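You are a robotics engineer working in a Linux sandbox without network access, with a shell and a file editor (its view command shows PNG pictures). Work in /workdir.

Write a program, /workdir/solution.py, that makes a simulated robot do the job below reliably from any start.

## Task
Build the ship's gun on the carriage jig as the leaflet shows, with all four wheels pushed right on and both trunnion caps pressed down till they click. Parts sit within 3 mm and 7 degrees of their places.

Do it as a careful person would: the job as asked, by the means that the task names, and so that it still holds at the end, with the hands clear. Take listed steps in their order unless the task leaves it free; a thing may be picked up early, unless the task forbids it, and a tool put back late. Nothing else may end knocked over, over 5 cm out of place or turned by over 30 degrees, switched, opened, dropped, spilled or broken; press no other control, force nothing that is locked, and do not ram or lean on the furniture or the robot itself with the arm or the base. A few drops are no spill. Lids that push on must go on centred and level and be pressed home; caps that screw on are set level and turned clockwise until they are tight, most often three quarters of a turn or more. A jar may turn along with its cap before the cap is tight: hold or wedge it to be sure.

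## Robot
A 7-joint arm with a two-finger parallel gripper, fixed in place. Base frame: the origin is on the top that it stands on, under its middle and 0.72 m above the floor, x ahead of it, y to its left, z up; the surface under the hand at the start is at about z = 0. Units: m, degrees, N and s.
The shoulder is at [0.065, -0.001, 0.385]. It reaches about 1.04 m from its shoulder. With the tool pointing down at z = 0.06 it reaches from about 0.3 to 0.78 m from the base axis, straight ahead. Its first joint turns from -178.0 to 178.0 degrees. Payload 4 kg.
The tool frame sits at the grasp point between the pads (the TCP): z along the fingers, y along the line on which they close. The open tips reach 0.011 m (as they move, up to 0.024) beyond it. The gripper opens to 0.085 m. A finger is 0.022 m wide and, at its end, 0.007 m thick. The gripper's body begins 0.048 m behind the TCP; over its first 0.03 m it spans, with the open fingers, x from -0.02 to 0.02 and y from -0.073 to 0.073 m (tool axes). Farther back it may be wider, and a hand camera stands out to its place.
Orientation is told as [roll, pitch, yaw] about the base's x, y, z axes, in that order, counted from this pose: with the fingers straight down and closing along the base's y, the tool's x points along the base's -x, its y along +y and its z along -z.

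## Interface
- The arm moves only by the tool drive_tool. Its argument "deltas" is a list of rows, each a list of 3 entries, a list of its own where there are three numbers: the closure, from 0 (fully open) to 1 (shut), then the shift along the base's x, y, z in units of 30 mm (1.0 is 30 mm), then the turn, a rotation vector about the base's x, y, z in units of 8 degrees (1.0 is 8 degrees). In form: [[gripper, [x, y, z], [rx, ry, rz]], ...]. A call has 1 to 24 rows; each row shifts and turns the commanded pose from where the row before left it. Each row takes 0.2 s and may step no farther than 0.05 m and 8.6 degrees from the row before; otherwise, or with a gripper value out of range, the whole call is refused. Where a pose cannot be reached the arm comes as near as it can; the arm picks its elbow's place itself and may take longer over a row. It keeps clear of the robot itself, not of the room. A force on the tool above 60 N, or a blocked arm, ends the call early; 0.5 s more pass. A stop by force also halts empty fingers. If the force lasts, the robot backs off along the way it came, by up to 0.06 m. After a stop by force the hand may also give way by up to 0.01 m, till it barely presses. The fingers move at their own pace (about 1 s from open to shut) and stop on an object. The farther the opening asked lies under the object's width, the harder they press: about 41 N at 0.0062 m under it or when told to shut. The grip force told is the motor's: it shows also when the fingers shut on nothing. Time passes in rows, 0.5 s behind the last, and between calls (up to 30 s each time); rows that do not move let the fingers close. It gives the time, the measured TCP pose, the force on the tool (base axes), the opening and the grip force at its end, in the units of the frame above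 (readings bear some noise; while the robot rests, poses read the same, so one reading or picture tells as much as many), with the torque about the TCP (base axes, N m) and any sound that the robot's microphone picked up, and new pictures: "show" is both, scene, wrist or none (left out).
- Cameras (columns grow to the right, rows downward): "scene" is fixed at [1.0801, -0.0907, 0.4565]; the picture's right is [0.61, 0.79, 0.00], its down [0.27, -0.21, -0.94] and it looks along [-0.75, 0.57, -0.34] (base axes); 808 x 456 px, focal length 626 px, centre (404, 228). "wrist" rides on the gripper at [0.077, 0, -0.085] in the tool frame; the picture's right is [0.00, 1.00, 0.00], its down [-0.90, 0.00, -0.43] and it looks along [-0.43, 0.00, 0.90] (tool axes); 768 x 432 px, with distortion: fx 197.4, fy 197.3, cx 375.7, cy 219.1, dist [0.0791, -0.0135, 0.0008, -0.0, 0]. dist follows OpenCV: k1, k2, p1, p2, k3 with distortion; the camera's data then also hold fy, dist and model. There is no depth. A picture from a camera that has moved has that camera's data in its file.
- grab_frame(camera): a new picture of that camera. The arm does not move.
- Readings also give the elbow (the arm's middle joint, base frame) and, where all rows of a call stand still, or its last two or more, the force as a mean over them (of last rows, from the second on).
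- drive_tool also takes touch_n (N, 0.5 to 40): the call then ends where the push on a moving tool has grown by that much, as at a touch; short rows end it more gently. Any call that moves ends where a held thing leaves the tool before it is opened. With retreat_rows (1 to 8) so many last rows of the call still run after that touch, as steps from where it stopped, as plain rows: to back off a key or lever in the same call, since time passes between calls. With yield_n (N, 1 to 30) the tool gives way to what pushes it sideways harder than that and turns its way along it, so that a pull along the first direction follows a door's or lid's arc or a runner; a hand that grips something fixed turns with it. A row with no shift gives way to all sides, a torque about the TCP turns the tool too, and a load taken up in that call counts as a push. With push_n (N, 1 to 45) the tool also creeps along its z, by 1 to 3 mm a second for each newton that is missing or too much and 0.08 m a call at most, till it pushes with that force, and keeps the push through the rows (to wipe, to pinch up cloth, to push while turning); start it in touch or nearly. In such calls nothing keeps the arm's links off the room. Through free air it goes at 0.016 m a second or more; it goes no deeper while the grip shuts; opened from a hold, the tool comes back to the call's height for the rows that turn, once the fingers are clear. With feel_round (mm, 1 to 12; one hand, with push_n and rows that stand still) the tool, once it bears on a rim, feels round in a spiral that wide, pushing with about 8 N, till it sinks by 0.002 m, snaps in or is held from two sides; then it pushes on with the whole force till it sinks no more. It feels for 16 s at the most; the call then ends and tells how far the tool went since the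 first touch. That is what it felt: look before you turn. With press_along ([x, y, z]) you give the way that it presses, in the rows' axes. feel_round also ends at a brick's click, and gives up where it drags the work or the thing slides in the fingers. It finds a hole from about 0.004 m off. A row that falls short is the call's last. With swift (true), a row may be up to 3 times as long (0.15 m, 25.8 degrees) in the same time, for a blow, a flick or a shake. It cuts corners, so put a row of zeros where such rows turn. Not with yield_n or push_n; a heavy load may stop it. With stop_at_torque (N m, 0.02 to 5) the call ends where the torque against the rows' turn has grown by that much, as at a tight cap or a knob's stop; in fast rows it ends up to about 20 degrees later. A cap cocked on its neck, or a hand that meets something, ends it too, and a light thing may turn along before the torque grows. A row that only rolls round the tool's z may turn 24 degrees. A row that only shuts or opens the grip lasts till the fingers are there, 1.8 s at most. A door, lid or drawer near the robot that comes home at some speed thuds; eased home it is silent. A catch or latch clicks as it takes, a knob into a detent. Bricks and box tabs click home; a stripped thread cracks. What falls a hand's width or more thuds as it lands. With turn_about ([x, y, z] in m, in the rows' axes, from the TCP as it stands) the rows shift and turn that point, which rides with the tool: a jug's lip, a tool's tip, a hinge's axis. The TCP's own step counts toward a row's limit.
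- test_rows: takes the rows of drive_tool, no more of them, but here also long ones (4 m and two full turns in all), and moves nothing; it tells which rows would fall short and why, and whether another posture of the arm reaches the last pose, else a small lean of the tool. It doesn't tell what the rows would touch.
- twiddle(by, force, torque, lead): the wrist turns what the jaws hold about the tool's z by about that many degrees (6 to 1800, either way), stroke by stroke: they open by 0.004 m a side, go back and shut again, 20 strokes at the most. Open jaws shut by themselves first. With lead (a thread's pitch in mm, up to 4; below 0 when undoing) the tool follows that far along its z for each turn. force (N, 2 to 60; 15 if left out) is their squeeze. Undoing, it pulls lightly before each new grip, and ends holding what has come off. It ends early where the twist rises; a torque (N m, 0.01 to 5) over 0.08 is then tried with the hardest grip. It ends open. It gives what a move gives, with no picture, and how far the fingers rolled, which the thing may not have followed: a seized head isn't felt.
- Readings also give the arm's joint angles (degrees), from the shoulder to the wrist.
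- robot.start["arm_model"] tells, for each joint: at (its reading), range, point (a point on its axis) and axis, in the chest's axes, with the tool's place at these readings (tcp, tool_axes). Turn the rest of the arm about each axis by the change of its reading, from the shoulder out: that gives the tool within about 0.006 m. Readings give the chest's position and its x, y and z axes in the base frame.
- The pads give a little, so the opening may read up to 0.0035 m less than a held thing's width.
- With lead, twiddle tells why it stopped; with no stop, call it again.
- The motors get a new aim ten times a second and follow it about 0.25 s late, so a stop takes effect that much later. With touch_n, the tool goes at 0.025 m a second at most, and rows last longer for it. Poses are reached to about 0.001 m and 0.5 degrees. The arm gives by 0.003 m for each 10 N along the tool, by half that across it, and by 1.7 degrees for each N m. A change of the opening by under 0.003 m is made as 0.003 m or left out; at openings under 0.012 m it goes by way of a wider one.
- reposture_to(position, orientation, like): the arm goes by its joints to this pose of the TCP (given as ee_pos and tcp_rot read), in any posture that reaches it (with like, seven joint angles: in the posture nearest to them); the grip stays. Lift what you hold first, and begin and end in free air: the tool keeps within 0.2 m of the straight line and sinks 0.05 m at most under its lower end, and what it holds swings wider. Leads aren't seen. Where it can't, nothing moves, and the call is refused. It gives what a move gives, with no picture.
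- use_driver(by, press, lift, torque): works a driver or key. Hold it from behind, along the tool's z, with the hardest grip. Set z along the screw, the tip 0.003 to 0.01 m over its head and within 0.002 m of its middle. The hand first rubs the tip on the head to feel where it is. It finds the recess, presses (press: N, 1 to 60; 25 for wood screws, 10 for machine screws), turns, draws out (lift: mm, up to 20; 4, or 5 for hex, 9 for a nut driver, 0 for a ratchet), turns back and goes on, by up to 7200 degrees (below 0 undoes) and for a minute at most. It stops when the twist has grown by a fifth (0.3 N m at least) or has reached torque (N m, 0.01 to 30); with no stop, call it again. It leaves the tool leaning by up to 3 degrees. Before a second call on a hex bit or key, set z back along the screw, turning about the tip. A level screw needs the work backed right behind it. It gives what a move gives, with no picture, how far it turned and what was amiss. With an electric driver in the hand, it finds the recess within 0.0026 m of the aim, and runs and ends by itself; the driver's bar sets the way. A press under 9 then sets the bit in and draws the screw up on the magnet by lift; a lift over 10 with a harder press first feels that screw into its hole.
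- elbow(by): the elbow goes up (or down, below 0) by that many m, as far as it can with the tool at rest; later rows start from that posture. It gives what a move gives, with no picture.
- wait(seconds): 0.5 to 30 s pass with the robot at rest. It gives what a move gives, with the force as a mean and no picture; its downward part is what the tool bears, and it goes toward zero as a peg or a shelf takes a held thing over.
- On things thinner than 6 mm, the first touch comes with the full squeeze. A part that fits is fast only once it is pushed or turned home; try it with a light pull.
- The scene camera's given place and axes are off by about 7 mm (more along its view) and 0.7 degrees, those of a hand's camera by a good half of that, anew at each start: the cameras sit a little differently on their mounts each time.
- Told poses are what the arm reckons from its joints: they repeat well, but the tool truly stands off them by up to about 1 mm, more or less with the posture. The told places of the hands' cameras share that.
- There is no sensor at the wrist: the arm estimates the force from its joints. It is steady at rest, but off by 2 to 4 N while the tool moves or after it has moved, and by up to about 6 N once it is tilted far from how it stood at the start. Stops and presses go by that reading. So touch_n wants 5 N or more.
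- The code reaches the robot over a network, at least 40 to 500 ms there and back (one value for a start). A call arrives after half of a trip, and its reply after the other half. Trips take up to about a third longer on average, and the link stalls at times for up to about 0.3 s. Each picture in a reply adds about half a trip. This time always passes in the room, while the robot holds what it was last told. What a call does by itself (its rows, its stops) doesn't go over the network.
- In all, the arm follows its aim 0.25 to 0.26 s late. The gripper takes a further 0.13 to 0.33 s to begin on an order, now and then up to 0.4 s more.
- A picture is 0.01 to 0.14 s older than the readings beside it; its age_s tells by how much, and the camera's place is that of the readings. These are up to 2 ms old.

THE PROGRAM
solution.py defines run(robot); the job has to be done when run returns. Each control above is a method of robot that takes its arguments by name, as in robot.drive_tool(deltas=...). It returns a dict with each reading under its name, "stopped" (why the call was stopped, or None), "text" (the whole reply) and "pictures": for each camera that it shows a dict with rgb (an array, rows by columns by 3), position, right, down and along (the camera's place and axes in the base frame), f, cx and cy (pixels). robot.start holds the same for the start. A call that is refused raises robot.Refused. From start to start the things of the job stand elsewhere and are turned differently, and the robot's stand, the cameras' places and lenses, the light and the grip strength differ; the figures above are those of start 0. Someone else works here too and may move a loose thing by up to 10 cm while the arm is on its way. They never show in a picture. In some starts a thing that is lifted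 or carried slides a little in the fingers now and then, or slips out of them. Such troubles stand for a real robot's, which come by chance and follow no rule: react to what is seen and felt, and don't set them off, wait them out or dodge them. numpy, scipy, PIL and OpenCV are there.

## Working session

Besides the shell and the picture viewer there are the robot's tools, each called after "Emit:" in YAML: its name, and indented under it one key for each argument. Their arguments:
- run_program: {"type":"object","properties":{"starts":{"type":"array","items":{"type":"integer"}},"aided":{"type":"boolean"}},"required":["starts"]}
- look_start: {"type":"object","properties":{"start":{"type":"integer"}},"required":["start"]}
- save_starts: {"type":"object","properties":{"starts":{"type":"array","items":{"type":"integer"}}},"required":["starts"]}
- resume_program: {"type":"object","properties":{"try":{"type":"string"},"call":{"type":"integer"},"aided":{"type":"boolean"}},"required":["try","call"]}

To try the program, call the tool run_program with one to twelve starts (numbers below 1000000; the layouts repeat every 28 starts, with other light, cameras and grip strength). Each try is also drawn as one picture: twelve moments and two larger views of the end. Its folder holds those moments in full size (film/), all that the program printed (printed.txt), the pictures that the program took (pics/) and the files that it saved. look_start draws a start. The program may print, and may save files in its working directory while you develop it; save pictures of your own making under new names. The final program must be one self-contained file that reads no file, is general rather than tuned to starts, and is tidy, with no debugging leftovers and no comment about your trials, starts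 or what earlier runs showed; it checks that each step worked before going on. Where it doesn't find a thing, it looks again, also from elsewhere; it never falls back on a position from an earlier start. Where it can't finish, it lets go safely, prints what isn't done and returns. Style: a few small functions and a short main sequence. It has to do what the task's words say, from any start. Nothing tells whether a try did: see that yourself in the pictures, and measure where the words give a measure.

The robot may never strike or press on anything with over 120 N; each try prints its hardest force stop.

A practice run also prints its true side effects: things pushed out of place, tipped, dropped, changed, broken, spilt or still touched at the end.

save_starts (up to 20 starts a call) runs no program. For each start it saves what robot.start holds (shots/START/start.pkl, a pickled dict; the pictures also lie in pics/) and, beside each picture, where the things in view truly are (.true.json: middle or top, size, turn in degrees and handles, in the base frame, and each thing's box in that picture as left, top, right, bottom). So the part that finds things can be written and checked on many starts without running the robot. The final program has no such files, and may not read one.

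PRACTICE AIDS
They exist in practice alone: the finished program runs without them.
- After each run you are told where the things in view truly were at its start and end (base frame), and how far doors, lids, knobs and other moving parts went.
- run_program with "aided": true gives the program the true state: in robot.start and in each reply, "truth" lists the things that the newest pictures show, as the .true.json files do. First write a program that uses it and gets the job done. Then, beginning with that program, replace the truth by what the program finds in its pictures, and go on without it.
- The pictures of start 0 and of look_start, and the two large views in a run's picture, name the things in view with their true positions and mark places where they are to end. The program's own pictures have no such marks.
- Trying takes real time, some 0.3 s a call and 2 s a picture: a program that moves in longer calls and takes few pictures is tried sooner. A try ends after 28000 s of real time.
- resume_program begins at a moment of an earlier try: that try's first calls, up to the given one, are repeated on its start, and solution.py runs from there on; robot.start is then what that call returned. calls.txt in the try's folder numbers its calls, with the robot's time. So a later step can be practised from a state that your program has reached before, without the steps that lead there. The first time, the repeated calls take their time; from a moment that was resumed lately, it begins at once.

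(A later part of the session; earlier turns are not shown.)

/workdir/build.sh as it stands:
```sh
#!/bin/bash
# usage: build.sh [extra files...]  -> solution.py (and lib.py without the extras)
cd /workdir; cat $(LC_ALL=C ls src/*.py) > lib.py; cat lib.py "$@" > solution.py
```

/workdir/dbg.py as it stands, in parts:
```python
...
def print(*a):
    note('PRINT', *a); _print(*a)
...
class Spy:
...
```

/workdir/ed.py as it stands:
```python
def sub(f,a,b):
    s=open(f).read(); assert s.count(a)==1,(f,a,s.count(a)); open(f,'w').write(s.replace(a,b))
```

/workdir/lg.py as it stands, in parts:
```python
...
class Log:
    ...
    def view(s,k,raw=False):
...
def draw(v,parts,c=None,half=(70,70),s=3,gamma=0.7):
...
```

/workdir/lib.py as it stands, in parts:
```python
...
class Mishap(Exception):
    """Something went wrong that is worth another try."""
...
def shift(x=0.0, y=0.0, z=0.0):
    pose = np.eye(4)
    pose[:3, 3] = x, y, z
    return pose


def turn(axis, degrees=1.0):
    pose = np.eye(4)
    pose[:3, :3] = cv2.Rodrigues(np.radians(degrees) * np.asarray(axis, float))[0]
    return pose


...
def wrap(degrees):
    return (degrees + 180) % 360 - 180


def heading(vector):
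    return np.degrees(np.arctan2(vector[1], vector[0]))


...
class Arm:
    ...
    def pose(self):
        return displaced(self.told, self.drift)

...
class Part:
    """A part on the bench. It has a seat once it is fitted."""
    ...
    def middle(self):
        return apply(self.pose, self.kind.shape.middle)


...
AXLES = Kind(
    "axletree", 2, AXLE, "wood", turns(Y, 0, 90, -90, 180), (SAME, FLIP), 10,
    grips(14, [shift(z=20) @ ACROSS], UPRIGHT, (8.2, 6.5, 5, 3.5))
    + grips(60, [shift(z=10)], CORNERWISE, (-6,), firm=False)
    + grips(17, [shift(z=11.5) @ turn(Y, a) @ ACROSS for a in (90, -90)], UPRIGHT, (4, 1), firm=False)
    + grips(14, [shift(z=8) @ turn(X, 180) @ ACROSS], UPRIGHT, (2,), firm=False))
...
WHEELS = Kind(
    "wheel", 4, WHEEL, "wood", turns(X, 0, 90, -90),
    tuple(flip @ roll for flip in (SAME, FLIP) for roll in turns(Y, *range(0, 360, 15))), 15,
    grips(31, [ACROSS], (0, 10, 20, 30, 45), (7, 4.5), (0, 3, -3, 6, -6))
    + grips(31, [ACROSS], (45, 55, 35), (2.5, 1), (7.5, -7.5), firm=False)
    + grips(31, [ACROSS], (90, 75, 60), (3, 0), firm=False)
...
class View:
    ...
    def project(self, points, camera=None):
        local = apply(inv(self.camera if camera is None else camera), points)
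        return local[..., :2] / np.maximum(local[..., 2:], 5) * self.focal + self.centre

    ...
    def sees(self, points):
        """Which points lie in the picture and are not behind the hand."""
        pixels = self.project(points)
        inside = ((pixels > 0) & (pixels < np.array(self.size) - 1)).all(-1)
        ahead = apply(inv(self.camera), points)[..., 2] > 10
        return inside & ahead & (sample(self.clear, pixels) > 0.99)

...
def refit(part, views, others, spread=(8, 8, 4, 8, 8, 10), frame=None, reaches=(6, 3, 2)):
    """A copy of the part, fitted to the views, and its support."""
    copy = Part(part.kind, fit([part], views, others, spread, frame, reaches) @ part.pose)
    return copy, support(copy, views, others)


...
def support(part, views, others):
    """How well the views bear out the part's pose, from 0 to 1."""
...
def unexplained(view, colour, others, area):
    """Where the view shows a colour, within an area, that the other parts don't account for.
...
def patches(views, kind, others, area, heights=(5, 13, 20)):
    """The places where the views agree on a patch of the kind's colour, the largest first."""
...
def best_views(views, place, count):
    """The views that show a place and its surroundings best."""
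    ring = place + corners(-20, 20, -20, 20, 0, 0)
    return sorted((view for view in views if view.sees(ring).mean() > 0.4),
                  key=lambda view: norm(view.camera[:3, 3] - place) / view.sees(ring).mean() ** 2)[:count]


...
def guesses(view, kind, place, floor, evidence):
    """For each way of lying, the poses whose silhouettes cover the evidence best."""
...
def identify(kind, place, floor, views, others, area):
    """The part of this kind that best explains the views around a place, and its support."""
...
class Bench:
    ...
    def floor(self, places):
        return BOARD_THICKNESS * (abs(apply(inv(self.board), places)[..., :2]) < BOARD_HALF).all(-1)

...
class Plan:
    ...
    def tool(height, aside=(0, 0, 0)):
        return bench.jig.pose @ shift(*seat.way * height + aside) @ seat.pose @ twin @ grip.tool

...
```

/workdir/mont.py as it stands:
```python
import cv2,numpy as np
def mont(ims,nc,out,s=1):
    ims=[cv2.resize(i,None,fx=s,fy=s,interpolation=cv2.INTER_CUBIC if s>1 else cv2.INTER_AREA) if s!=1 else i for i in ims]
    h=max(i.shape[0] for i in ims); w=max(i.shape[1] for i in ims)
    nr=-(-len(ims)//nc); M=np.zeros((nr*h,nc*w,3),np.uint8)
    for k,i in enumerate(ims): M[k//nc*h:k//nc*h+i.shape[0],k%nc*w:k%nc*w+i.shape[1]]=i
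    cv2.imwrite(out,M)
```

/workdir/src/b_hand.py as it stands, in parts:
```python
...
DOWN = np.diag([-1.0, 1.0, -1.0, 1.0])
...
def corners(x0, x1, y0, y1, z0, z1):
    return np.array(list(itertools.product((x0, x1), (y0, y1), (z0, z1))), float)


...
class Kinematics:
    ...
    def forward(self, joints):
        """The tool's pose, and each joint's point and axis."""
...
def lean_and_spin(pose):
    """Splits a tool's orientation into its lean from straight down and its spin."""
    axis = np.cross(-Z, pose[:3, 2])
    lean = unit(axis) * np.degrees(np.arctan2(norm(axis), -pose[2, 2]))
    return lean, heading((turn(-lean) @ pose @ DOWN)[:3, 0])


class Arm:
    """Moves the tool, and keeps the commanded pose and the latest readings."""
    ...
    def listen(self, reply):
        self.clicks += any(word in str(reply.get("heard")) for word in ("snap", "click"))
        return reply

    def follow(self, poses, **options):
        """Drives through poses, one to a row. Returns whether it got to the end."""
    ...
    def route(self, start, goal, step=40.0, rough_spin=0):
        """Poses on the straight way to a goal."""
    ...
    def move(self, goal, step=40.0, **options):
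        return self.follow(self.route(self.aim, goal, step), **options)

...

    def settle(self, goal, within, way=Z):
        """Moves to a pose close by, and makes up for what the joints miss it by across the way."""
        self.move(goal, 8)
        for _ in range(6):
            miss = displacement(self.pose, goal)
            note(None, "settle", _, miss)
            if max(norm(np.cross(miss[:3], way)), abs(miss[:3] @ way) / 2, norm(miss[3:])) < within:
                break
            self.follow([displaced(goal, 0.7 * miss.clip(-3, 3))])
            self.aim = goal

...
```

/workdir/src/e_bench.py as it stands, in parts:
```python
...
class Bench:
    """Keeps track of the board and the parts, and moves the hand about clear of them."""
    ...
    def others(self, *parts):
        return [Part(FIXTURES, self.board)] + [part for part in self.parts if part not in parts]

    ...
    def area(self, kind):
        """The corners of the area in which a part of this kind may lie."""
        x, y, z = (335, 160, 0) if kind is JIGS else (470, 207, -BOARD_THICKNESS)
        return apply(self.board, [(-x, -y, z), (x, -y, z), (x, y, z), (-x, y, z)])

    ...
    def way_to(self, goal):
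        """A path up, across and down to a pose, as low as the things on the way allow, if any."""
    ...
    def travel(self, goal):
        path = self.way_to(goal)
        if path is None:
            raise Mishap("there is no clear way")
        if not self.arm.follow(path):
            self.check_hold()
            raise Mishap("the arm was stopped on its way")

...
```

```bash
cd /workdir; cat > solution.py <<'E'
import numpy as np
def p(tag, r): print(tag, r['time'], np.round(np.array(r['ee_pos'])*1000,1), r['tcp_rot'], r['joint angles'], r.get('elbow'), r['stopped'], '|', r['text'][:150].replace('\n',' ') if 'elbow' in tag or 'rep' in tag else '')
def run(robot):
    p('start', robot.start)
    r = robot.elbow(by=0.2); p('elbow', r)
    r = robot.elbow(by=0.2); p('elbow', r)
    c = 1-24/85
    r = robot.drive_tool(deltas=[[c,[0,0,1],[0,0,0]]]*3, show='none'); p('up', r)
    r = robot.drive_tool(deltas=[[c,[0.5,0.2,0.3],[0,0,0]]]*8, show='none'); p('over', r)
    r = robot.elbow(by=0.2); p('elbow', r)
    j = list(r['joint angles'])
    like = [j[0], j[1], 0, j[3], 175 if abs(j[4])<90 else 0, -j[5], j[6]-180 if j[6]>0 else j[6]+180]
    r = robot.reposture_to(position=r['ee_pos'], orientation=r['tcp_rot'], like=like); p('rep', r); print(r['text'][:600])
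    j = list(r['joint angles'])
    like = [j[0], j[1], 0, j[3], 175 if abs(j[4])<90 else 0, -j[5], j[6]-180 if j[6]>0 else j[6]+180]
    r = robot.reposture_to(position=r['ee_pos'], orientation=r['tcp_rot'], like=like); p('rep', r)
    r = robot.drive_tool(deltas=[[c,[0,0,0],[0,0,0]]], show='none'); p('still', r)
E
```

```text
(no output)
```

Emit:
resume_program:
  try: "028_start36"
  call: 426
  aided: true

```text
start 36: the program crashed; ended at 950 s after 6 calls; force stops 0; side effects: gun truck1 is still touched; picture: runs/029_start36/film.png
truly, at the start (base frame, m): axletree middle [0.416, 0.312, 0.007], turned -173.0 degrees; carriage cheek middle [0.13, 0.234, 0.036], turned 90.0 degrees; axletree middle [0.202, 0.111, 0.019], turned 107.0 degrees; carriage cheek middle [0.185, 0.234, 0.036], turned 90.0 degrees; carriage wheel middle [0.28, 0.59, 0.024], turned 90.0 degrees; carriage wheel middle [0.247, 0.71, 0.024], turned -148.0 degrees; carriage wheel middle [0.396, 0.608, 0.024], turned 111.0 degrees; carriage wheel middle [0.335, 0.652, 0.024], turned 90.0 degrees; quoin middle [0.33, 0.355, 0.021], turned 93.0 degrees; gun barrel middle [0.16, 0.674, 0.028], turned 90.0 degrees; trunnion cap middle [0.28, 0.725, 0.021], turned 90.0 degrees; trunnion cap middle [0.335, 0.725, 0.021], turned 90.0 degrees; gun carriage leaflet middle [-0.057, 0.527, 0.133], turned 92.0 degrees; carriage jig middle [0.205, 0.45, 0.027], turned 90.0 degrees; gun carriage board middle [0.24, 0.45, 0.014], turned 90.0 degrees
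truly, at the end (base frame, m): axletree middle [0.205, 0.406, 0.044], turned 90.0 degrees; carriage cheek middle [0.225, 0.449, 0.071], turned 90.0 degrees; axletree middle [0.205, 0.494, 0.044], turned 90.0 degrees; carriage cheek middle [0.185, 0.449, 0.071], turned 90.0 degrees; carriage wheel middle [0.24, 0.494, 0.044], turned 90.0 degrees; carriage wheel middle [0.257, 0.455, 0.206], turned -90.0 degrees; carriage wheel middle [0.17, 0.494, 0.044], turned 90.0 degrees; carriage wheel middle [0.24, 0.406, 0.044], turned -90.0 degrees; quoin middle [0.33, 0.355, 0.021], turned 93.0 degrees; gun barrel middle [0.16, 0.674, 0.028], turned 90.0 degrees; trunnion cap middle [0.28, 0.725, 0.021], turned 90.0 degrees; trunnion cap middle [0.335, 0.725, 0.021], turned 90.0 degrees; carriage jig middle [0.205, 0.45, 0.027], turned 90.0 degrees; gun carriage board middle [0.24, 0.45, 0.014], turned 90.0 degrees; gun carriage leaflet middle [-0.057, 0.527, 0.133], turned 92.0 degrees
start 939.5 [129.5 402.6  60.2] [15.0, -0.4, -0.5] [56.3, 52.3, -30.2, 128.2, 120.2, 22.8, -12.9] [0.2489, 0.2721, 0.6439] None | 
elbow 942.2 [129.6 402.4  60.5] [14.9, -0.4, -0.5] [70.2, 47.7, -10.8, 128.7, 154.5, 11.7, -51.3] [0.1701, 0.2901, 0.6689] None | time: 942.2 ee_pos: [0.1296, 0.4024, 0.0605] tcp_rot: [14.9, -0.4, -0.5] contact_force: [1.1, -2.3, -0.3] torque: [0.24, 0.26, -0.01] finger_gap: 0.03
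elbow 943.5 [129.6 402.4  60.4] [14.9, -0.4, -0.5] [70.2, 47.7, -10.8, 128.7, 154.5, 11.7, -51.2] [0.1701, 0.2901, 0.6689] None | time: 943.5 ee_pos: [0.1296, 0.4024, 0.0604] tcp_rot: [14.9, -0.4, -0.5] contact_force: [1.2, -2.3, -0.2] torque: [0.24, 0.3, -0.03] finger_gap: 0.032
up 945.2 [129.7 401.9 150.6] [15.1, -0.3, -0.5] [78.9, 31.3, 1.1, 128.3, 149.4, -6.4, -48.4] [0.108, 0.2139, 0.7441] None | 
over 947.9 [250.8 450.5 222.3] [15.0, -0.3, -0.5] [71.3, 28.9, 11.6, 109.0, 155.8, -31.2, -42.7] [0.131, 0.1919, 0.752] None | 
elbow 949.2 [250.4 450.5 222.4] [15.1, -0.3, -0.5] [71.3, 28.9, 11.6, 109.1, 155.8, -31.1, -42.7] [0.1311, 0.192, 0.753] None | time: 949.2 ee_pos: [0.2504, 0.4505, 0.2224] tcp_rot: [15.1, -0.3, -0.5] contact_force: [1.9, -2.2, -0.3] torque: [0.28, 0.34, 0.02] finger_gap: 0.032
Traceback (most recent call last):
  File "solution.py", line 13, in run
    r = robot.reposture_to(position=r['ee_pos'], orientation=r['tcp_rot'], like=like); p('rep', r); print(r['text'][:600])
Refused: it found no way there; nothing moved
```

```bash
cd /workdir; export OMP_NUM_THREADS=1 OPENBLAS_NUM_THREADS=1; grep -v "seated 0.00" runs/028_start36/x_notes.txt | head -32 | cut -c1-200; sed -n 195,335p src/d_fit.py
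```

```text
 22 p10    check barrel [ 0.4  0.6 -0.6 -0.1  1.5  1.1] apart 3.75 seated 0.01 free 0.01
 41 p19    jig [-0.0  0.0 -0.0] 0.70 1
 57 p27    hunt axletree [406.0 335.4  23.1] [0.58, 0.6]
 65 p31    hunt axletree [335.4 651.1  22.6] [0.07, 0.11]
 73 p35    hunt axletree [410.3 284.4  15.0] [0.21, 0.65]
110 p53    jig [ 0.0 -0.1  0.0] 0.59 1
126 p61    hunt axletree [407.0 335.1  20.5] [0.62, 0.56]
134 p65    hunt axletree [336.0 650.8  20.2] [0.07, 0.11]
142 p69    hunt axletree [412.4 285.7  12.9] [0.22, 0.61]
181 p88    jig [ 0.1 -0.1 -0.0] 0.65 1
181 p88    lost wheel 0.37
181 p88  ['jig', 'cheek', 'cheek', 'barrel', 'quoin', 'trunnion cap', 'trunnion cap', 'axletree', 'wheel', 'wheel', 'wheel', 'axletree', 'wheel']
181 p88  plan front axletree 0.50 [  0.0   0.0 -37.4   0.0   0.0 -90.0] 28 28
185 p90    rival 20.16 0.45 0.64
185 p90  replan
185 p90  plan front axletree 3.42 [ -0.0   5.3 -39.7  11.8 -11.8  89.4] 28 28
199 p94  picked axletree [-0.1  0.3  0.1 -0.2 -0.1 -0.1] 13.90 17.10
202 p95    slid [-0.0 -0.1 -0.0  0.2 -0.3  0.1] 0.39 wide [-0.2 -0.2 -0.7  0.7 -1.3  0.3] 0.39 TRUE [-0.1  0.0  0.4  0.9]
202 p95    stays [-0.0  0.2 -0.1] 0.52
204 p96    slid [ 0.0 -0.0 -0.0  0.1  0.1  0.0] 0.42 wide [ 0.0 -0.1 -0.1  0.5  0.1  0.1] 0.45 TRUE [-0.0  0.1  0.1  0.6]
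204 p96    stays [-0.1  0.4  0.2] 0.42
207 p96    at [-0.3 -0.1  0.0] [ 1.0 -3.0  4.3]
207 p96    at [-0.3 -0.1  0.0] [ 1.0 -3.0  4.3]
213 p98    jig [-0.2  0.1  0.1] 0.64 1
213 p98    check front axletree [-0.0  0.2  0.1  0.1  0.1  0.0] apart 0.28 seated 0.68 free 0.70
213 p98  regrip axletree 12.50 [-17.3   0.0 -27.3   0.0  45.0   0.0] 74 74
225 p102 picked axletree [ 0.4 -0.5 -1.0 -0.0 -0.1  0.0] 60.10 15.60
229 p103   slid [ 1.1  0.0 -0.4 -0.1  1.7  0.0] 0.67 wide [1.5 0.0 0.1 0.0 6.5 0.1] 0.64 TRUE [ 0.8  0.0 -0.2  1.8]
236 p105 plan rear axletree 0.72 [  0.0   0.0 -35.7   0.0   0.0 -90.0] 28 28
249 p109 picked axletree [ 0.4 -0.4  0.6 -0.1 -0.3 -0.1] 13.90 17.80
252 p110   slid [ 0.0  0.0 -0.2  0.1 -0.3  0.1] 0.46 wide [ 0.1  0.0 -0.3  0.2 -0.3  0.1] 0.46 TRUE [-0.2 -0.4  0.3 -0.1]
252 p110   stays [ 0.1  0.3 -0.1] 0.59
    rim = rim[apply(inv(view.camera), rim)[:, 2] > 15]
    if len(rim):
        cv2.fillPoly(counts, [view.project(rim).astype(np.int32)], 1)
    for other in others:
        mask = silhouette(view, other.kind.shape, other.pose)
        if other.kind.colour == colour:
            counts[cv2.dilate(mask, np.ones((5, 5))) > 0] = 0
        else:
            counts[(mask > 0) & (view.likeness[colour] < 0.5)] = 0
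    counts = counts * view.clear
    return view.likeness[colour] * counts, counts


def patches(views, kind, others, area, heights=(5, 13, 20)):
    """The places where the views agree on a patch of the kind's colour, the largest first."""
    cell, low, high = 2.0, area.min(0) - 20, area.max(0) + 20
    ground = np.dstack(np.meshgrid(np.arange(low[0], high[0], cell), np.arange(low[1], high[1], cell)))
    levels = np.concatenate([np.insert(ground, 2, low[2] + 20 + z, axis=2) for z in heights])
    votes, voters = 0, 1e-12
    for view in views:
        likeness, counts = unexplained(view, kind.colour, others, area)
        pixels = view.project(levels)
        weight = view.sees(levels) / norm(levels - view.camera[:3, 3]) ** 3
        votes, voters = votes + weight * sample(likeness, pixels), voters + weight * sample(counts, pixels)
    agreed = (votes / (voters + 500.0 ** -3)).reshape(-1, *ground.shape[:2]) > 0.6
    mask = cv2.morphologyEx(agreed.any(0).astype(np.uint8), cv2.MORPH_OPEN, np.ones((3, 3)))
    _, labels, stats, _ = cv2.connectedComponentsWithStats(mask)
    sides = np.sort(kind.shape.high - kind.shape.low)
    return [levels[(agreed & (labels == k)).reshape(levels.shape[:2])].mean(0) for k in np.argsort(-stats[:, 4])
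            if k and 0.2 * sides[0] * sides[2] < stats[k, 4] * cell ** 2 < 5 * sides[1] * sides[2]]


def best_views(views, place, count):
    """The views that show a place and its surroundings best."""
    ring = place + corners(-20, 20, -20, 20, 0, 0)
    return sorted((view for view in views if view.sees(ring).mean() > 0.4),
                  key=lambda view: norm(view.camera[:3, 3] - place) / view.sees(ring).mean() ** 2)[:count]


def lying_at(kind, rest, yaw, place, floor):
    """The pose of a part that lies one way, with its middle over a place."""
    pose = turn(Z, yaw) @ rest
    middle = apply(pose, kind.shape.middle)
    return shift(*(place - middle)[:2], floor - apply(pose, kind.shape.hull)[:, 2].min()) @ pose


def guesses(view, kind, place, floor, evidence):
    """For each way of lying, the poses whose silhouettes cover the evidence best."""
    poses = []
    for rest in kind.rests:
        scored = []
        for yaw in np.arange(0, 360, 6 if kind.shape.radius > 55 else 12):
            pose = lying_at(kind, rest, yaw, place, floor)
            mask = np.pad(silhouette(view, kind.shape, pose), 100)
            x, y, w, h = cv2.boundingRect(mask)
            if w == 0:
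                continue
            inside = mask[y - 4:y + h + 4, x - 4:x + w + 4].astype(np.float32)
            rim = cv2.dilate(inside, np.ones((7, 7))) - inside
            scores = cv2.matchTemplate(evidence[y - 24:y + h + 24, x - 24:x + w + 24],
                                       inside - rim, cv2.TM_CCORR)
            _, score, _, at = cv2.minMaxLoc(scores)
            middle = apply(pose, kind.shape.middle)
            target = view.on_level(view.project(middle) + at - 20, middle[2])
            scored.append((score, yaw, shift(*(target - middle)) @ pose))
        scored.sort(key=lambda guess: -guess[0])
        for score, _, pose in scored:
            if sum(rest is r for r, _, _ in poses) < 3 and not any(
                    rest is r and norm(difference(kind, p, pose)[3:]) < 30 for r, _, p in poses):
                poses.append((rest, score, pose))
    top = max((score for _, score, _ in poses), default=0)
    return [pose for _, score, pose in poses if score > 0.55 * top > 0]


def difference(kind, a, b):
    """The least offset between two poses of a part, its symmetry allowed for."""
    least = min((offset(a, b @ twin) for twin in kind.twins), key=lambda d: norm(d[3:]))
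    if kind is WHEELS:
        axis = (inv(a) @ b)[:3, 1]
        least[3:] = np.degrees(np.cross(Y, axis * np.sign(axis[1] + 1e-9)))
        least[3:] *= np.degrees(np.arccos(min(abs(axis[1]), 1))) / (norm(least[3:]) + 1e-9)
    return least


def merit(found):
    """The support of a fitted part, with a bonus for standing upright."""
    part, score = found
    return score * (1.13 if max((part.pose @ twin)[2, 2] for twin in part.kind.twins) > 0.9 else 1)


def identify(kind, place, floor, views, others, area):
    """The part of this kind that best explains the views around a place, and its support."""
    views = best_views(views, place, 3)
    if not views:
        return None, 0
    likeness, counts = unexplained(views[0], kind.colour, others, area)
    evidence = np.pad((2 * likeness - counts).astype(np.float32), 100)
    fits = [refit(Part(kind, pose), views, others, reaches=(9, 6, 3, 2))
            for pose in guesses(views[0], kind, place, floor, evidence)]
    return max(fits, key=merit, default=(None, 0))


def tumbled(kind, place, floor, views, others, area):
    """Poses near a place, turned any way, at which the part's skin has its colour in all views."""
    random, shape, count = np.random.default_rng(0), kind.shape, 400
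    points, maps = shape.skin[:100] - shape.middle, []
    for view in views:
        likeness, counts = unexplained(view, kind.colour, others, area)
        maps.append((2 * likeness - counts).astype(np.float32))

    def worth(spins, places, maps):
        clouds = points @ spins.transpose(0, 2, 1) + places[:, None]
        return (sum(sample(image, view.project(clouds)).mean(1) for view, image in zip(views, maps))
                - 0.1 * (floor - clouds[..., 2].min(1)).clip(0))

    spins, places = Rotation.from_quat(random.normal(size=(count, 4))).as_matrix(), np.tile(place, (count, 1))
    for blur, degrees, step in ((6, 14, 4), (3, 7, 2), (1.5, 3, 1)):
        blurred = [cv2.GaussianBlur(image, (0, 0), blur) for image in maps]
        scores = worth(spins, places, blurred)
        for _ in range(40):
            new_spins = Rotation.from_rotvec(random.normal(0, degrees, (count, 3)), degrees=True).as_matrix() @ spins
            new_places = places + random.normal(0, step, (count, 3))
            new_scores = worth(new_spins, new_places, blurred)
            better = new_scores > scores
            spins[better], places[better], scores[better] = new_spins[better], new_places[better], new_scores[better]
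    poses = []
    for index in np.argsort(-scores):
        pose = shift(*places[index])
        pose[:3, :3] = spins[index]
        pose = pose @ shift(*-shape.middle)
        if len(poses) < 14 and all(norm(difference(kind, old, pose)[3:]) > 25 for old in poses):
            poses.append(pose)
    return poses


def identify_tumbled(kind, place, floor, views, others, area):
    """The same as identify, for a part that leans on something or lies on top of it."""
    views = best_views(views, place, 4)
    fits = [refit(Part(kind, pose), views, others, (6, 6, 6, 12, 12, 12), reaches=(6, 4, 3, 2))
            for pose in (tumbled(kind, place, floor, views, others, area) if views else ())]
    return max(fits, key=merit, default=(None, 0))
```

```bash
cd /workdir; cat > solution.py <<'E'
import numpy as np
def p(tag, r): print(tag, r['time'], np.round(np.array(r['ee_pos'])*1000,1), r['tcp_rot'], r['joint angles'], r['stopped'])
def flip(robot, r, d=(0,0,0), rot=None):
    j = list(r['joint angles'])
    like = [j[0], j[1], 0, j[3], j[4]-180 if j[4]>0 else j[4]+180, -j[5], j[6]-180 if j[6]>0 else j[6]+180]
    try:
        r = robot.reposture_to(position=(np.array(r['ee_pos'])+d).tolist(), orientation=rot or r['tcp_rot'], like=like); p('  rep', r); print(r['text'][-200:].replace('\n',' '))
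    except robot.Refused as e: print('  refused', e, like)
    return r
def run(robot):
    r = robot.elbow(by=0.2)
    c = 1-24/85
    r = robot.drive_tool(deltas=[[c,[0,0,1],[0,0,0]]]*6, show='none'); p('up', r)
    r = robot.drive_tool(deltas=[[c,[0.5,0.2,0.3],[-15/64,0,0]]]*8, show='none'); p('over', r)
    r = flip(robot, r)
    r = flip(robot, r, (0.0,-0.1,0))
    r = robot.drive_tool(deltas=[[c,[0,0,0],[0,0,0]]], show='none'); p('still', r)
    r = robot.drive_tool(deltas=[[c,[-0.3,-0.5,-0.3],[0,0,0]]]*6, show='none'); p('in', r)
    r = flip(robot, r)
    r = robot.drive_tool(deltas=[[c,[0,0,0],[0,0,-1]]]*11, show='none'); p('spun', r)
    r = flip(robot, r)
    r = flip(robot, r)
E
```

```text
(no output)
```

Emit:
resume_program:
  try: "028_start36"
  call: 426
  aided: true

```text
start 36: the program ran to its end; ended at 958 s after 11 calls; force stops 0; side effects: gun truck1 is still touched; picture: runs/030_start36/film.png
truly, at the start (base frame, m): axletree middle [0.416, 0.312, 0.007], turned -173.0 degrees; carriage cheek middle [0.13, 0.234, 0.036], turned 90.0 degrees; axletree middle [0.202, 0.111, 0.019], turned 107.0 degrees; carriage cheek middle [0.185, 0.234, 0.036], turned 90.0 degrees; carriage wheel middle [0.28, 0.59, 0.024], turned 90.0 degrees; carriage wheel middle [0.247, 0.71, 0.024], turned -148.0 degrees; carriage wheel middle [0.396, 0.608, 0.024], turned 111.0 degrees; carriage wheel middle [0.335, 0.652, 0.024], turned 90.0 degrees; quoin middle [0.33, 0.355, 0.021], turned 93.0 degrees; gun barrel middle [0.16, 0.674, 0.028], turned 90.0 degrees; trunnion cap middle [0.28, 0.725, 0.021], turned 90.0 degrees; trunnion cap middle [0.335, 0.725, 0.021], turned 90.0 degrees; gun carriage leaflet middle [-0.057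, 0.527, 0.133], turned 92.0 degrees; carriage jig middle [0.205, 0.45, 0.027], turned 90.0 degrees; gun carriage board middle [0.24, 0.45, 0.014], turned 90.0 degrees
truly, at the end (base frame, m): axletree middle [0.205, 0.406, 0.044], turned 90.0 degrees; carriage cheek middle [0.225, 0.449, 0.071], turned 90.0 degrees; axletree middle [0.205, 0.494, 0.044], turned 90.0 degrees; carriage cheek middle [0.185, 0.449, 0.071], turned 90.0 degrees; carriage wheel middle [0.24, 0.494, 0.044], turned 90.0 degrees; carriage wheel middle [0.196, 0.354, 0.241], turned -178.0 degrees; carriage wheel middle [0.17, 0.494, 0.044], turned 90.0 degrees; carriage wheel middle [0.24, 0.406, 0.044], turned -90.0 degrees; quoin middle [0.33, 0.355, 0.021], turned 93.0 degrees; gun barrel middle [0.16, 0.674, 0.028], turned 90.0 degrees; trunnion cap middle [0.28, 0.725, 0.021], turned 90.0 degrees; trunnion cap middle [0.335, 0.725, 0.021], turned 90.0 degrees; carriage jig middle [0.205, 0.45, 0.027], turned 90.0 degrees; gun carriage board middle [0.24, 0.45, 0.014], turned 90.0 degrees; gun carriage leaflet middle [-0.057, 0.527, 0.133], turned 92.0 degrees
up 946.8 [129.6 401.6 240.7] [14.9, -0.4, -0.5] [31.8, 34.9, -66.0, 121.4, 55.5, 39.7, 47.3] None
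over 949.4 [250.2 449.6 312.3] [0.0, 0.1, -0.4] [31.6, 46.2, -68.1, 84.3, 43.0, 78.5, 77.6] None
  refused it found no way there; nothing moved [31.6, 46.2, 0, 84.3, -137.0, -78.5, -102.4]
  refused it found no way there; nothing moved [31.6, 46.2, 0, 84.3, -137.0, -78.5, -102.4]
still 951.5 [250.  449.6 312.4] [0.1, 0.0, -0.4] [31.6, 46.1, -68.1, 84.5, 43.1, 78.4, 77.5] None
in 953.7 [196.1 360.8 258.2] [0.2, -0.2, -0.4] [24.3, 40.8, -70.7, 109.5, 44.2, 62.8, 66.4] None
  refused it found no way there; nothing moved [24.3, 40.8, 0, 109.5, -135.8, -62.8, -113.6]
spun 957.3 [195.9 360.7 257.9] [-0.1, -0.4, -88.4] [35.7, 29.2, -47.2, 109.3, 26.5, 53.4, -4.1] None
  refused it found no way there; nothing moved [35.7, 29.2, 0, 109.3, -153.5, -53.4, 175.9]
  refused it found no way there; nothing moved [35.7, 29.2, 0, 109.3, -153.5, -53.4, 175.9]
```

```bash
cd /workdir; export OMP_NUM_THREADS=1 OPENBLAS_NUM_THREADS=1; sed -n 76,96p src/b_hand.py; cat > t_flip.py <<'E'
def run(robot):
    arm = Arm(Spy(robot)); k = arm.kinematics
    def p(tag): r = arm.reply; _print(tag, r['time'], np.round(np.array(r['ee_pos'])*1000,1), r['tcp_rot'], r['joint angles'], r['stopped'], r['text'][r['text'].find('out of reach'):][:150] if 'out of reach' in r['text'] else '')
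    p('start')
    for it in range(3):
        j = np.array(arm.reply['joint angles'])
        arm.move(shift(z=max(0, 230 - arm.aim[2, 3])) @ arm.aim); p('up')
        joints = np.array([j[0], 25, 0, 125, j[4], 0, 90 * np.sign(j[6])])
        goal = k.forward(joints)[0]
        arm.follow(arm.route(arm.aim, goal)); p('straight')
        j = np.array(arm.reply['joint angles'])
        like = j * [1, 1, 1, 1, 1, -1, 1] - 180 * np.sign(j) * [0, 0, 0, 0, 1, 0, 1]
        try:
            arm.reply = robot.reposture_to(position=arm.reply['ee_pos'], orientation=arm.reply['tcp_rot'], like=like.tolist()); p('rep')
        except robot.Refused as e: _print('refused', e, like)
        arm.aim = arm.pose
        arm.follow([arm.aim]); p('still')
        arm.move(shift(250, 450, 200) @ turn(Z, lean_and_spin(arm.aim)[1]) @ DOWN); p('back')
E
./build.sh dbg.py t_flip.py
```

```text
    def __init__(self, start):
        model = start["arm_model"]
        chest = shift(*np.multiply(start["chest position"], 1000))
        chest[:3, :3] = np.transpose(start["chest axes"])
        self.at = np.array(model["at"])
        self.points = apply(chest, np.multiply(model["point"], 1000))
        self.axes = unit(np.array(model["axis"]) @ chest[:3, :3].T)
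        tool = shift(*np.multiply(model["tcp"], 1000))
        tool[:3, :3] = Rotation.from_matrix(np.transpose(model["tool_axes"])).as_matrix()
        self.tool = chest @ tool
        self.base = np.r_[self.points[0, :2], self.points[1, 2]]

    def forward(self, joints):
        """The tool's pose, and each joint's point and axis."""
        pose, points, axes = np.eye(4), [], []
        for point, axis, angle in zip(self.points, self.axes, joints - self.at):
            points.append(apply(pose, point))
            axes.append(pose[:3, :3] @ axis)
            step = turn(axis, angle)
            step[:3, 3] = point - step[:3, :3] @ point
```

Emit:
resume_program:
  try: "028_start36"
  call: 449
  aided: true

```text
start 36: the program ran to its end; ended at 1044 s after 15 calls; force stops 0; side effects: none; picture: runs/031_start36/film.png
truly, at the start (base frame, m): axletree middle [0.416, 0.312, 0.007], turned -173.0 degrees; carriage cheek middle [0.13, 0.234, 0.036], turned 90.0 degrees; axletree middle [0.202, 0.111, 0.019], turned 107.0 degrees; carriage cheek middle [0.185, 0.234, 0.036], turned 90.0 degrees; carriage wheel middle [0.28, 0.59, 0.024], turned 90.0 degrees; carriage wheel middle [0.247, 0.71, 0.024], turned -148.0 degrees; carriage wheel middle [0.396, 0.608, 0.024], turned 111.0 degrees; carriage wheel middle [0.335, 0.652, 0.024], turned 90.0 degrees; quoin middle [0.33, 0.355, 0.021], turned 93.0 degrees; gun barrel middle [0.16, 0.674, 0.028], turned 90.0 degrees; trunnion cap middle [0.28, 0.725, 0.021], turned 90.0 degrees; trunnion cap middle [0.335, 0.725, 0.021], turned 90.0 degrees; gun carriage leaflet middle [-0.057, 0.527, 0.133], turned 92.0 degrees; carriage jig middle [0.205, 0.45, 0.027], turned 90.0 degrees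; gun carriage board middle [0.24, 0.45, 0.014], turned 90.0 degrees
truly, at the end (base frame, m): axletree middle [0.205, 0.406, 0.044], turned 90.0 degrees; carriage cheek middle [0.225, 0.449, 0.071], turned 90.0 degrees; axletree middle [0.205, 0.494, 0.044], turned 90.0 degrees; carriage cheek middle [0.185, 0.449, 0.071], turned 90.0 degrees; carriage wheel middle [0.24, 0.494, 0.044], turned 90.0 degrees; carriage wheel middle [0.17, 0.406, 0.044], turned -90.0 degrees; carriage wheel middle [0.24, 0.406, 0.044], turned -90.0 degrees; quoin middle [0.33, 0.355, 0.021], turned 93.0 degrees; gun barrel middle [0.16, 0.674, 0.028], turned 90.0 degrees; trunnion cap middle [0.28, 0.725, 0.021], turned 90.0 degrees; trunnion cap middle [0.335, 0.725, 0.021], turned 90.0 degrees; carriage jig middle [0.205, 0.45, 0.027], turned 90.0 degrees; gun carriage board middle [0.24, 0.45, 0.014], turned 90.0 degrees; gun carriage leaflet middle [-0.057, 0.527, 0.133], turned 92.0 degrees
start 989.0 [257.2 431.6 160.4] [0.0, -12.0, -123.8] [65.9, 46.5, 2.9, 85.8, 175.8, -59.8, 175.0] None out of reach, approached as far as the arm can: row 10 (row 10: joint 5, 7 at its end (1 is at the shoulder); short by 0.004 m and 4.0 degrees)
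joints
up 990.5 [257.7 431.7 229.4] [0.0, -11.9, -123.9] [65.9, 40.6, 3.0, 82.4, 176.3, -68.8, 174.3] None 
straight 994.7 [259.  447.4 224.4] [-29.9, -1.8, 152.0] [66.8, 25.2, 0.7, 125.1, 135.5, 0.3, 129.9] None 
rep 1004.9 [259.1 447.4 224.2] [-30.0, -1.8, 152.1] [66.0, 25.2, -0.2, 125.2, -45.8, -0.8, -48.6] None 
still 1006.1 [258.9 447.7 224.5] [-30.1, -1.8, 152.1] [66.1, 25.2, -0.2, 125.2, -45.8, -0.8, -48.6] None 
back 1008.1 [249.9 449.8 200.2] [0.2, 0.2, 151.5] [84.8, 39.2, 28.0, 95.3, -22.1, 51.2, -76.5] None 
up 1009.2 [249.8 449.6 230.5] [0.0, 0.1, 151.5] [85.4, 36.5, 29.0, 93.8, -20.4, 55.1, -77.8] None 
straight 1011.3 [102.7 486.9 226. ] [-27.9, -10.7, 155.0] [86.5, 24.9, 1.9, 125.0, -46.8, 0.6, -66.0] None 
rep 1021.5 [102.8 487.  226.1] [-27.8, -10.6, 155.0] [87.4, 24.8, 2.9, 124.8, 131.0, -1.1, 116.1] None 
still 1022.7 [102.8 487.  225.9] [-27.8, -10.6, 155.0] [87.4, 24.9, 2.9, 124.8, 131.0, -1.1, 116.1] None 
back 1025.4 [248.3 450.5 199.9] [0.1, 0.0, 152.4] [86.0, 39.6, 29.9, 95.4, 156.1, -51.6, 105.7] None 
up 1027.3 [250.6 450.5 230. ] [-0.1, -0.1, 152.4] [86.4, 36.8, 30.9, 93.8, 157.9, -55.4, 104.5] None 
straight 1029.6 [ 92.9 487.7 224.6] [-28.0, -11.7, 155.1] [84.7, 25.2, -1.6, 125.3, 130.6, 0.9, 115.8] None 
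rep 1039.8 [ 92.9 487.7 224. ] [-27.8, -11.7, 155.1] [84.9, 25.2, -1.4, 125.2, -51.2, -0.7, -62.4] None 
still 1040.9 [ 93.1 487.6 223.9] [-27.8, -11.7, 155.1] [84.8, 25.2, -1.4, 125.3, -51.2, -0.7, -62.4] None 
back 1043.8 [249.1 451.  200.4] [-0.3, -0.2, 152.3] [84.2, 38.8, 27.2, 95.7, -22.1, 50.5, -75.8] None
```

```bash
cd /workdir; export OMP_NUM_THREADS=1 OPENBLAS_NUM_THREADS=1; python3 - <<'E'
from ed import sub
sub('src/b_hand.py','''    def settle(self, goal''','''    def unflip(self, place):
        """Straightens the wrist, high over a place, and there turns it back if it has flipped over."""
        *_, roll, _, spin = self.reply["joint angles"]
        if abs(roll) > 130:
            joints = np.array([heading(place - self.kinematics.base), 25, 0, 125, 135 * np.sign(roll), 0, spin])
            self.move(shift(z=max(0, 230 - self.aim[2, 3])) @ self.aim)
            self.move(self.kinematics.forward(joints.clip(-180, 180) * [1, 1, 1, 1, 1, 1, 0.7])[0])
            joints[[4, 6]] = wrap(np.take(self.reply["joint angles"], [4, 6]) + 180)
            try:
                self.reply = self.listen(self.robot.reposture_to(
                    position=self.reply["ee_pos"], orientation=self.reply["tcp_rot"], like=joints.tolist()))
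            except self.robot.Refused:
                raise Mishap("the wrist could not be turned back")
            self.aim = self.pose

    def settle(self, goal''')
sub('src/e_bench.py','''        path = self.way_to(goal)
        if path is None:
''','''        self.arm.unflip(self.board[:3, 3])
        path = self.way_to(goal)
        if path is None:
''')
E
./build.sh dbg.py; python3 - <<'E'
from lg import *
L=Log('028_start36')
P=np.array([202,111,19.])+[0,0,0]
vs=[L.view(k) for k in range(11)]
ims=[]
for k,v in enumerate(vs):
    print(k,v.tool[:3,3].round(),v.project(P).round(),v.sees(P+corners(-20,20,-20,20,0,0)).mean())
for v in best_views(vs,P,4): ims.append(draw(v,[],P,(80,60),3))
for k in range(69,88):
    v=L.view(k); print(k,v.tool[:3,3].round(),v.project(P).round(),v.sees(P+corners(-20,20,-20,20,0,0)).mean())
mont(ims,2,'v/a.png')
parts=L.view(11).parts
print([(p.kind.name,p.middle.round()) for p in parts])
B=Bench.__new__(Bench); B.board=L.board; B.parts=parts
print(patches(vs,AXLES,B.others(),B.area(AXLES)))
r=identify(AXLES,P,9,vs,B.others(),B.area(AXLES)); print(r[0].middle if r[0] else None,r[1])
E
```

```text
0 [231. 432. 328.] [536. 180.] 1.0
1 [279. 478. 159.] [  3393. -13242.] 0.0
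2 [249. 259. 159.] [493. 228.] 1.0
3 [249. 637. 160.] [793. 226.] 0.0
4 [249. 448. 159.] [661. 186.] 1.0
5 [279. 418. 159.] [340. 302.] 1.0
6 [280. 418. 159.] [325. 423.] 0.0
7 [308. 638. 159.] [-197.   83.] 0.0
8 [308. 258. 159.] [219.  83.] 1.0
9 [308. 448. 159.] [ 87. 143.] 1.0
10 [271. 478. 159.] [  3137. -13242.] 0.0
69 [268. 357. 179.] [ 591. -664.] 0.0
70 [241. 152. 179.] [422. 195.] 1.0
71 [237. 518. 179.] [691. 206.] 1.0
72 [238. 328. 179.] [557. 165.] 1.0
73 [268. 298. 179.] [341. 254.] 1.0
74 [268. 297. 179.] [336. 337.] 0.5
75 [294. 122. 179.] [326. 119.] 1.0
76 [298. 517. 179.] [ -9. 102.] 0.0
77 [294. 312. 178.] [215. 244.] 1.0
78 [253. 595. 178.] [ 695. -223.] 0.0
79 [254. 595. 179.] [ 11506. -14530.] 0.0
80 [238. 379. 178.] [582. 209.] 1.0
81 [239. 682. 179.] [818. 206.] 0.0
82 [238. 568. 178.] [760. 163.] 0.25
83 [269. 540. 178.] [354. 313.] 1.0
84 [269. 538. 178.] [343. 455.] 0.0
85 [295. 668. 178.] [ 72. 300.] 1.0
86 [298. 380. 177.] [116.  99.] 1.0
87 [298. 569. 178.] [ 20. 159.] 0.0
[('jig', array([205., 449.,  26.])), ('cheek', array([130., 233.,  36.])), ('cheek', array([185., 233.,  36.])), ('barrel', array([161., 672.,  29.])), ('quoin', array([330., 354.,  21.])), ('trunnion cap', array([335., 724.,  21.])), ('trunnion cap', array([280., 724.,  21.])), ('axletree', array([202., 110.,  19.])), ('wheel', array([418., 311.,  10.])), ('wheel', array([280., 589.,  25.])), ('wheel', array([247., 709.,  25.])), ('wheel', array([396., 607.,  25.]))]
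[array([336.5618502 , 653.3826819 ,  12.23766816]), array([414.49453963, 339.76582552,  12.98461538]), array([413.33445044, 285.89603733,  12.78985507])]
[201.74732318 109.62667748  18.92409482] 0.46258338638087937
```

View /workdir/v/a.png

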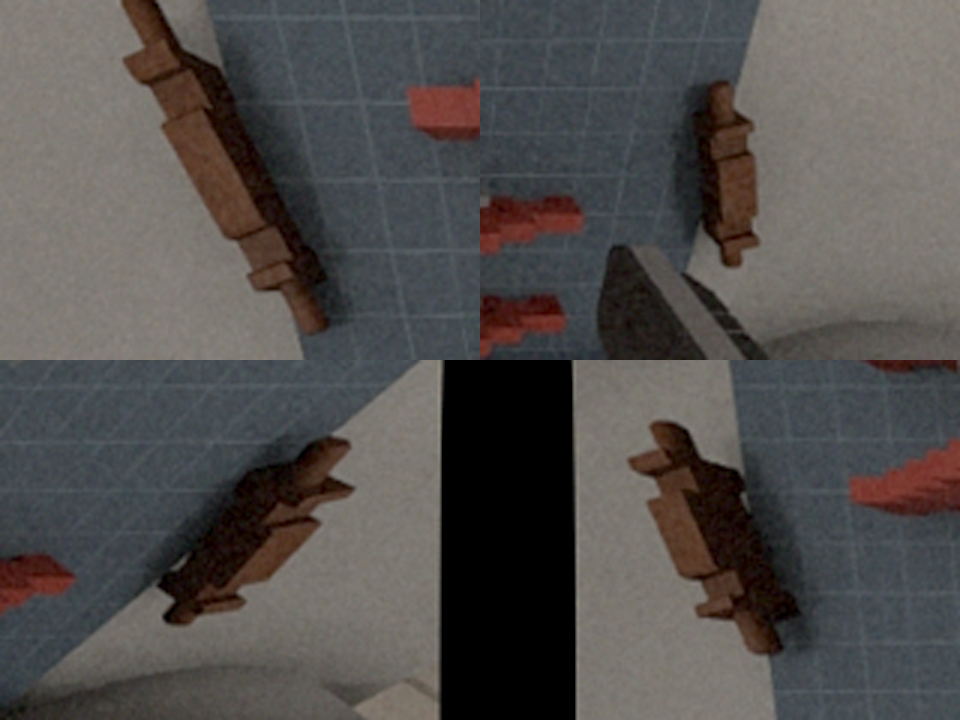

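```bash
cd /workdir; export OMP_NUM_THREADS=1 OPENBLAS_NUM_THREADS=1; python3 - <<'E'
from lg import *
L=Log('028_start36')
P=np.array([416,312,7.])
vs=[L.view(k) for k in range(11)]
parts=L.view(11).parts
B=Bench.__new__(Bench); B.board=L.board; B.parts=[p for p in parts if p.kind is not WHEELS]
ims=[]
for v in best_views(vs,P,3):
    ims.append(draw(v,[],P,(80,60),3))
    u=v.project(P).round().astype(int); lk=np.pad(v.likeness['wood'],100)[u[1]+40:u[1]+160,u[0]+20:u[0]+180]
    ims.append(cv2.resize((np.dstack([lk]*3)*255).astype(np.uint8),None,fx=3,fy=3))
mont(ims,2,'v/a.png')
for pl in patches(vs,AXLES,B.others(),B.area(AXLES)):
    r=identify(AXLES,pl,B.floor(pl),vs,B.others(),B.area(AXLES)); w=identify(WHEELS,pl,B.floor(pl),vs,B.others(),B.area(AXLES))
    print(pl.round(),B.floor(pl),r[0].middle.round() if r[0] else None,r[0] and r[0].pose[2,:3].round(2),round(r[1],2),'wheel',round(w[1],2))
print([t for t in L.shots[5]['truth'] if t['name']=='axletree'])
E
```

```text
[416. 312.  12.] 0.0 [417. 311.   6.] [-0.03 -0.01  1.  ] 0.38 wheel 0.42
[279. 590.  12.] 9.0 [277. 605.  25.] [-0.04  0.03 -1.  ] 0.09 wheel 0.59
[246. 714.  13.] 9.0 [260. 717.  23.] [ 0.   -0.17  0.99] 0.08 wheel 0.7
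[401. 610.  14.] 9.0 [393. 608.  28.] [-0.16  0.54  0.83] 0.1 wheel 0.67
[337. 653.  12.] 9.0 [333. 635.  29.] [ 0.12  0.28 -0.95] 0.1 wheel 0.58
[{'name': 'axletree', 'centre': [0.416, 0.312, 0.007], 'size': [0.014, 0.09, 0.02], 'yaw': -173.0, 'tilt': 90, 'foot_top_z': [0.0, 0.014]}, {'name': 'axletree', 'centre': [0.202, 0.111, 0.019], 'size': [0.014, 0.09, 0.02], 'yaw': 107.0, 'tilt': 0, 'foot_top_z': [0.009, 0.029]}]
```

View /workdir/v/a.png

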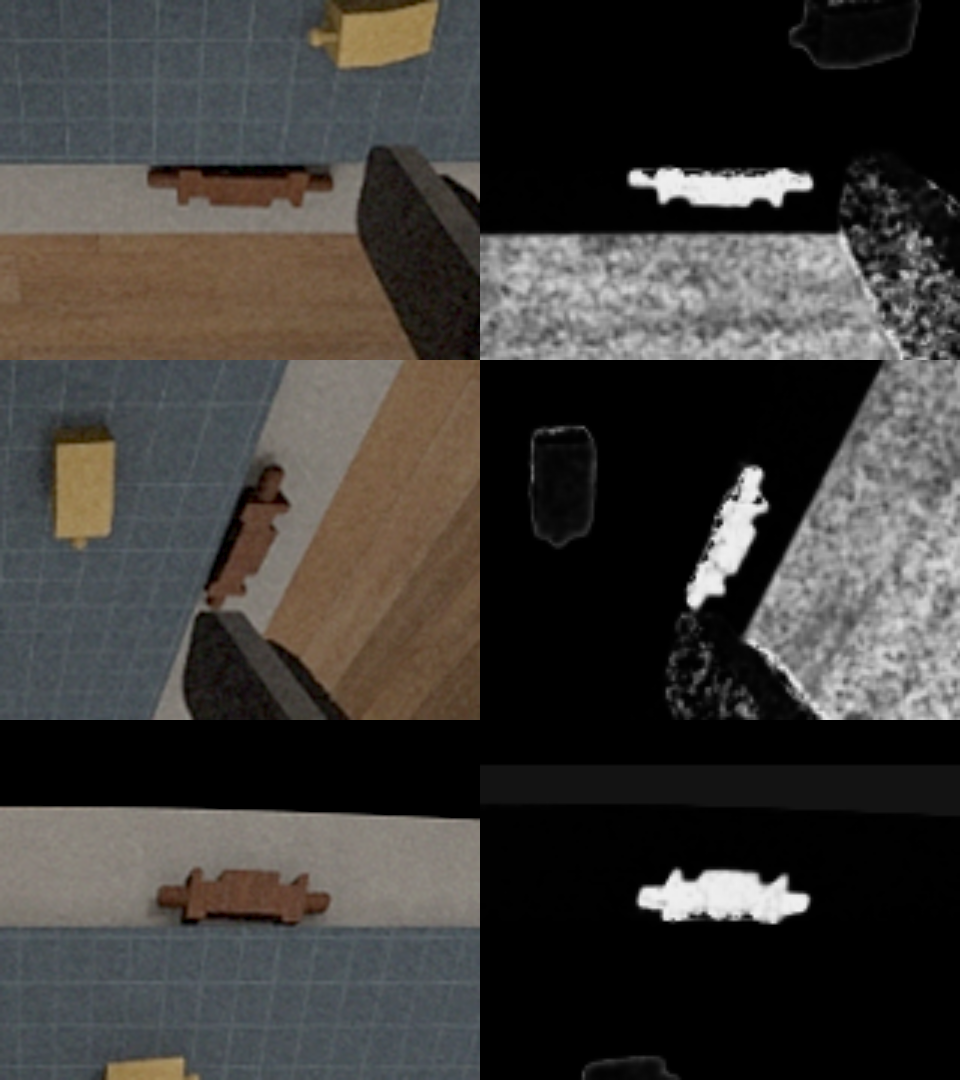

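```bash
cd /workdir; export OMP_NUM_THREADS=1 OPENBLAS_NUM_THREADS=1; python3 - <<'E'
from lg import *
L=Log('028_start36')
vs=[L.view(k) for k in range(11)]
parts=L.view(11).parts
B=Bench.__new__(Bench); B.board=L.board; B.parts=[p for p in parts if p.kind is not WHEELS]
pl=np.array([416,312,12.]); views=best_views(vs,pl,3); others=B.others(); area=B.area(AXLES)
print([v.camera[:3,3].round() for v in views])
likeness, counts = unexplained(views[0], 'wood', others, area)
evidence = np.pad((2 * likeness - counts).astype(np.float32), 100)
ims=[]
for pose in guesses(views[0],AXLES,pl,0,evidence):
    p,s=refit(Part(AXLES,pose),views,others,reaches=(9,6,3,2))
    print(pose[2,:3].round(1),round(heading(pose[:3,1])),p.middle.round(1),p.pose[2,:3].round(2),round(s,2),[round(support(p,[v],others),2) for v in views])
    if abs(p.pose[2,0])>0.9 and s>0.3 and not ims: ims=[draw(v,[p],pl,(50,40),5) for v in views]
mont(ims,3,'v/a.png')
E
```

```text
[array([238., 256., 240.]), array([278., 507., 220.]), array([303., 434., 409.])]
[0. 0. 1.] 90 [416.8 310.8   6.1] [ 0.01 -0.01  1.  ] 0.38 [np.float64(0.34), np.float64(0.29), np.float64(0.5)]
[-1.  0.  0.] 90 [416.5 310.6   6.5] [-1.   -0.    0.01] 0.4 [np.float64(0.33), np.float64(0.31), np.float64(0.57)]
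[-1.  0.  0.] -90 [417.6 310.8   8.4] [-0.95  0.05  0.32] 0.27 [np.float64(0.25), np.float64(0.24), np.float64(0.31)]
[1. 0. 0.] -90 [416.5 310.6   6.5] [1.   0.   0.01] 0.39 [np.float64(0.31), np.float64(0.3), np.float64(0.56)]
[1. 0. 0.] 90 [417.6 310.8   8.4] [ 0.95 -0.05  0.32] 0.27 [np.float64(0.26), np.float64(0.24), np.float64(0.32)]
[-0.  0. -1.] 90 [417.9 310.7   8.9] [-0.4  -0.05 -0.92] 0.29 [np.float64(0.26), np.float64(0.27), np.float64(0.36)]
```

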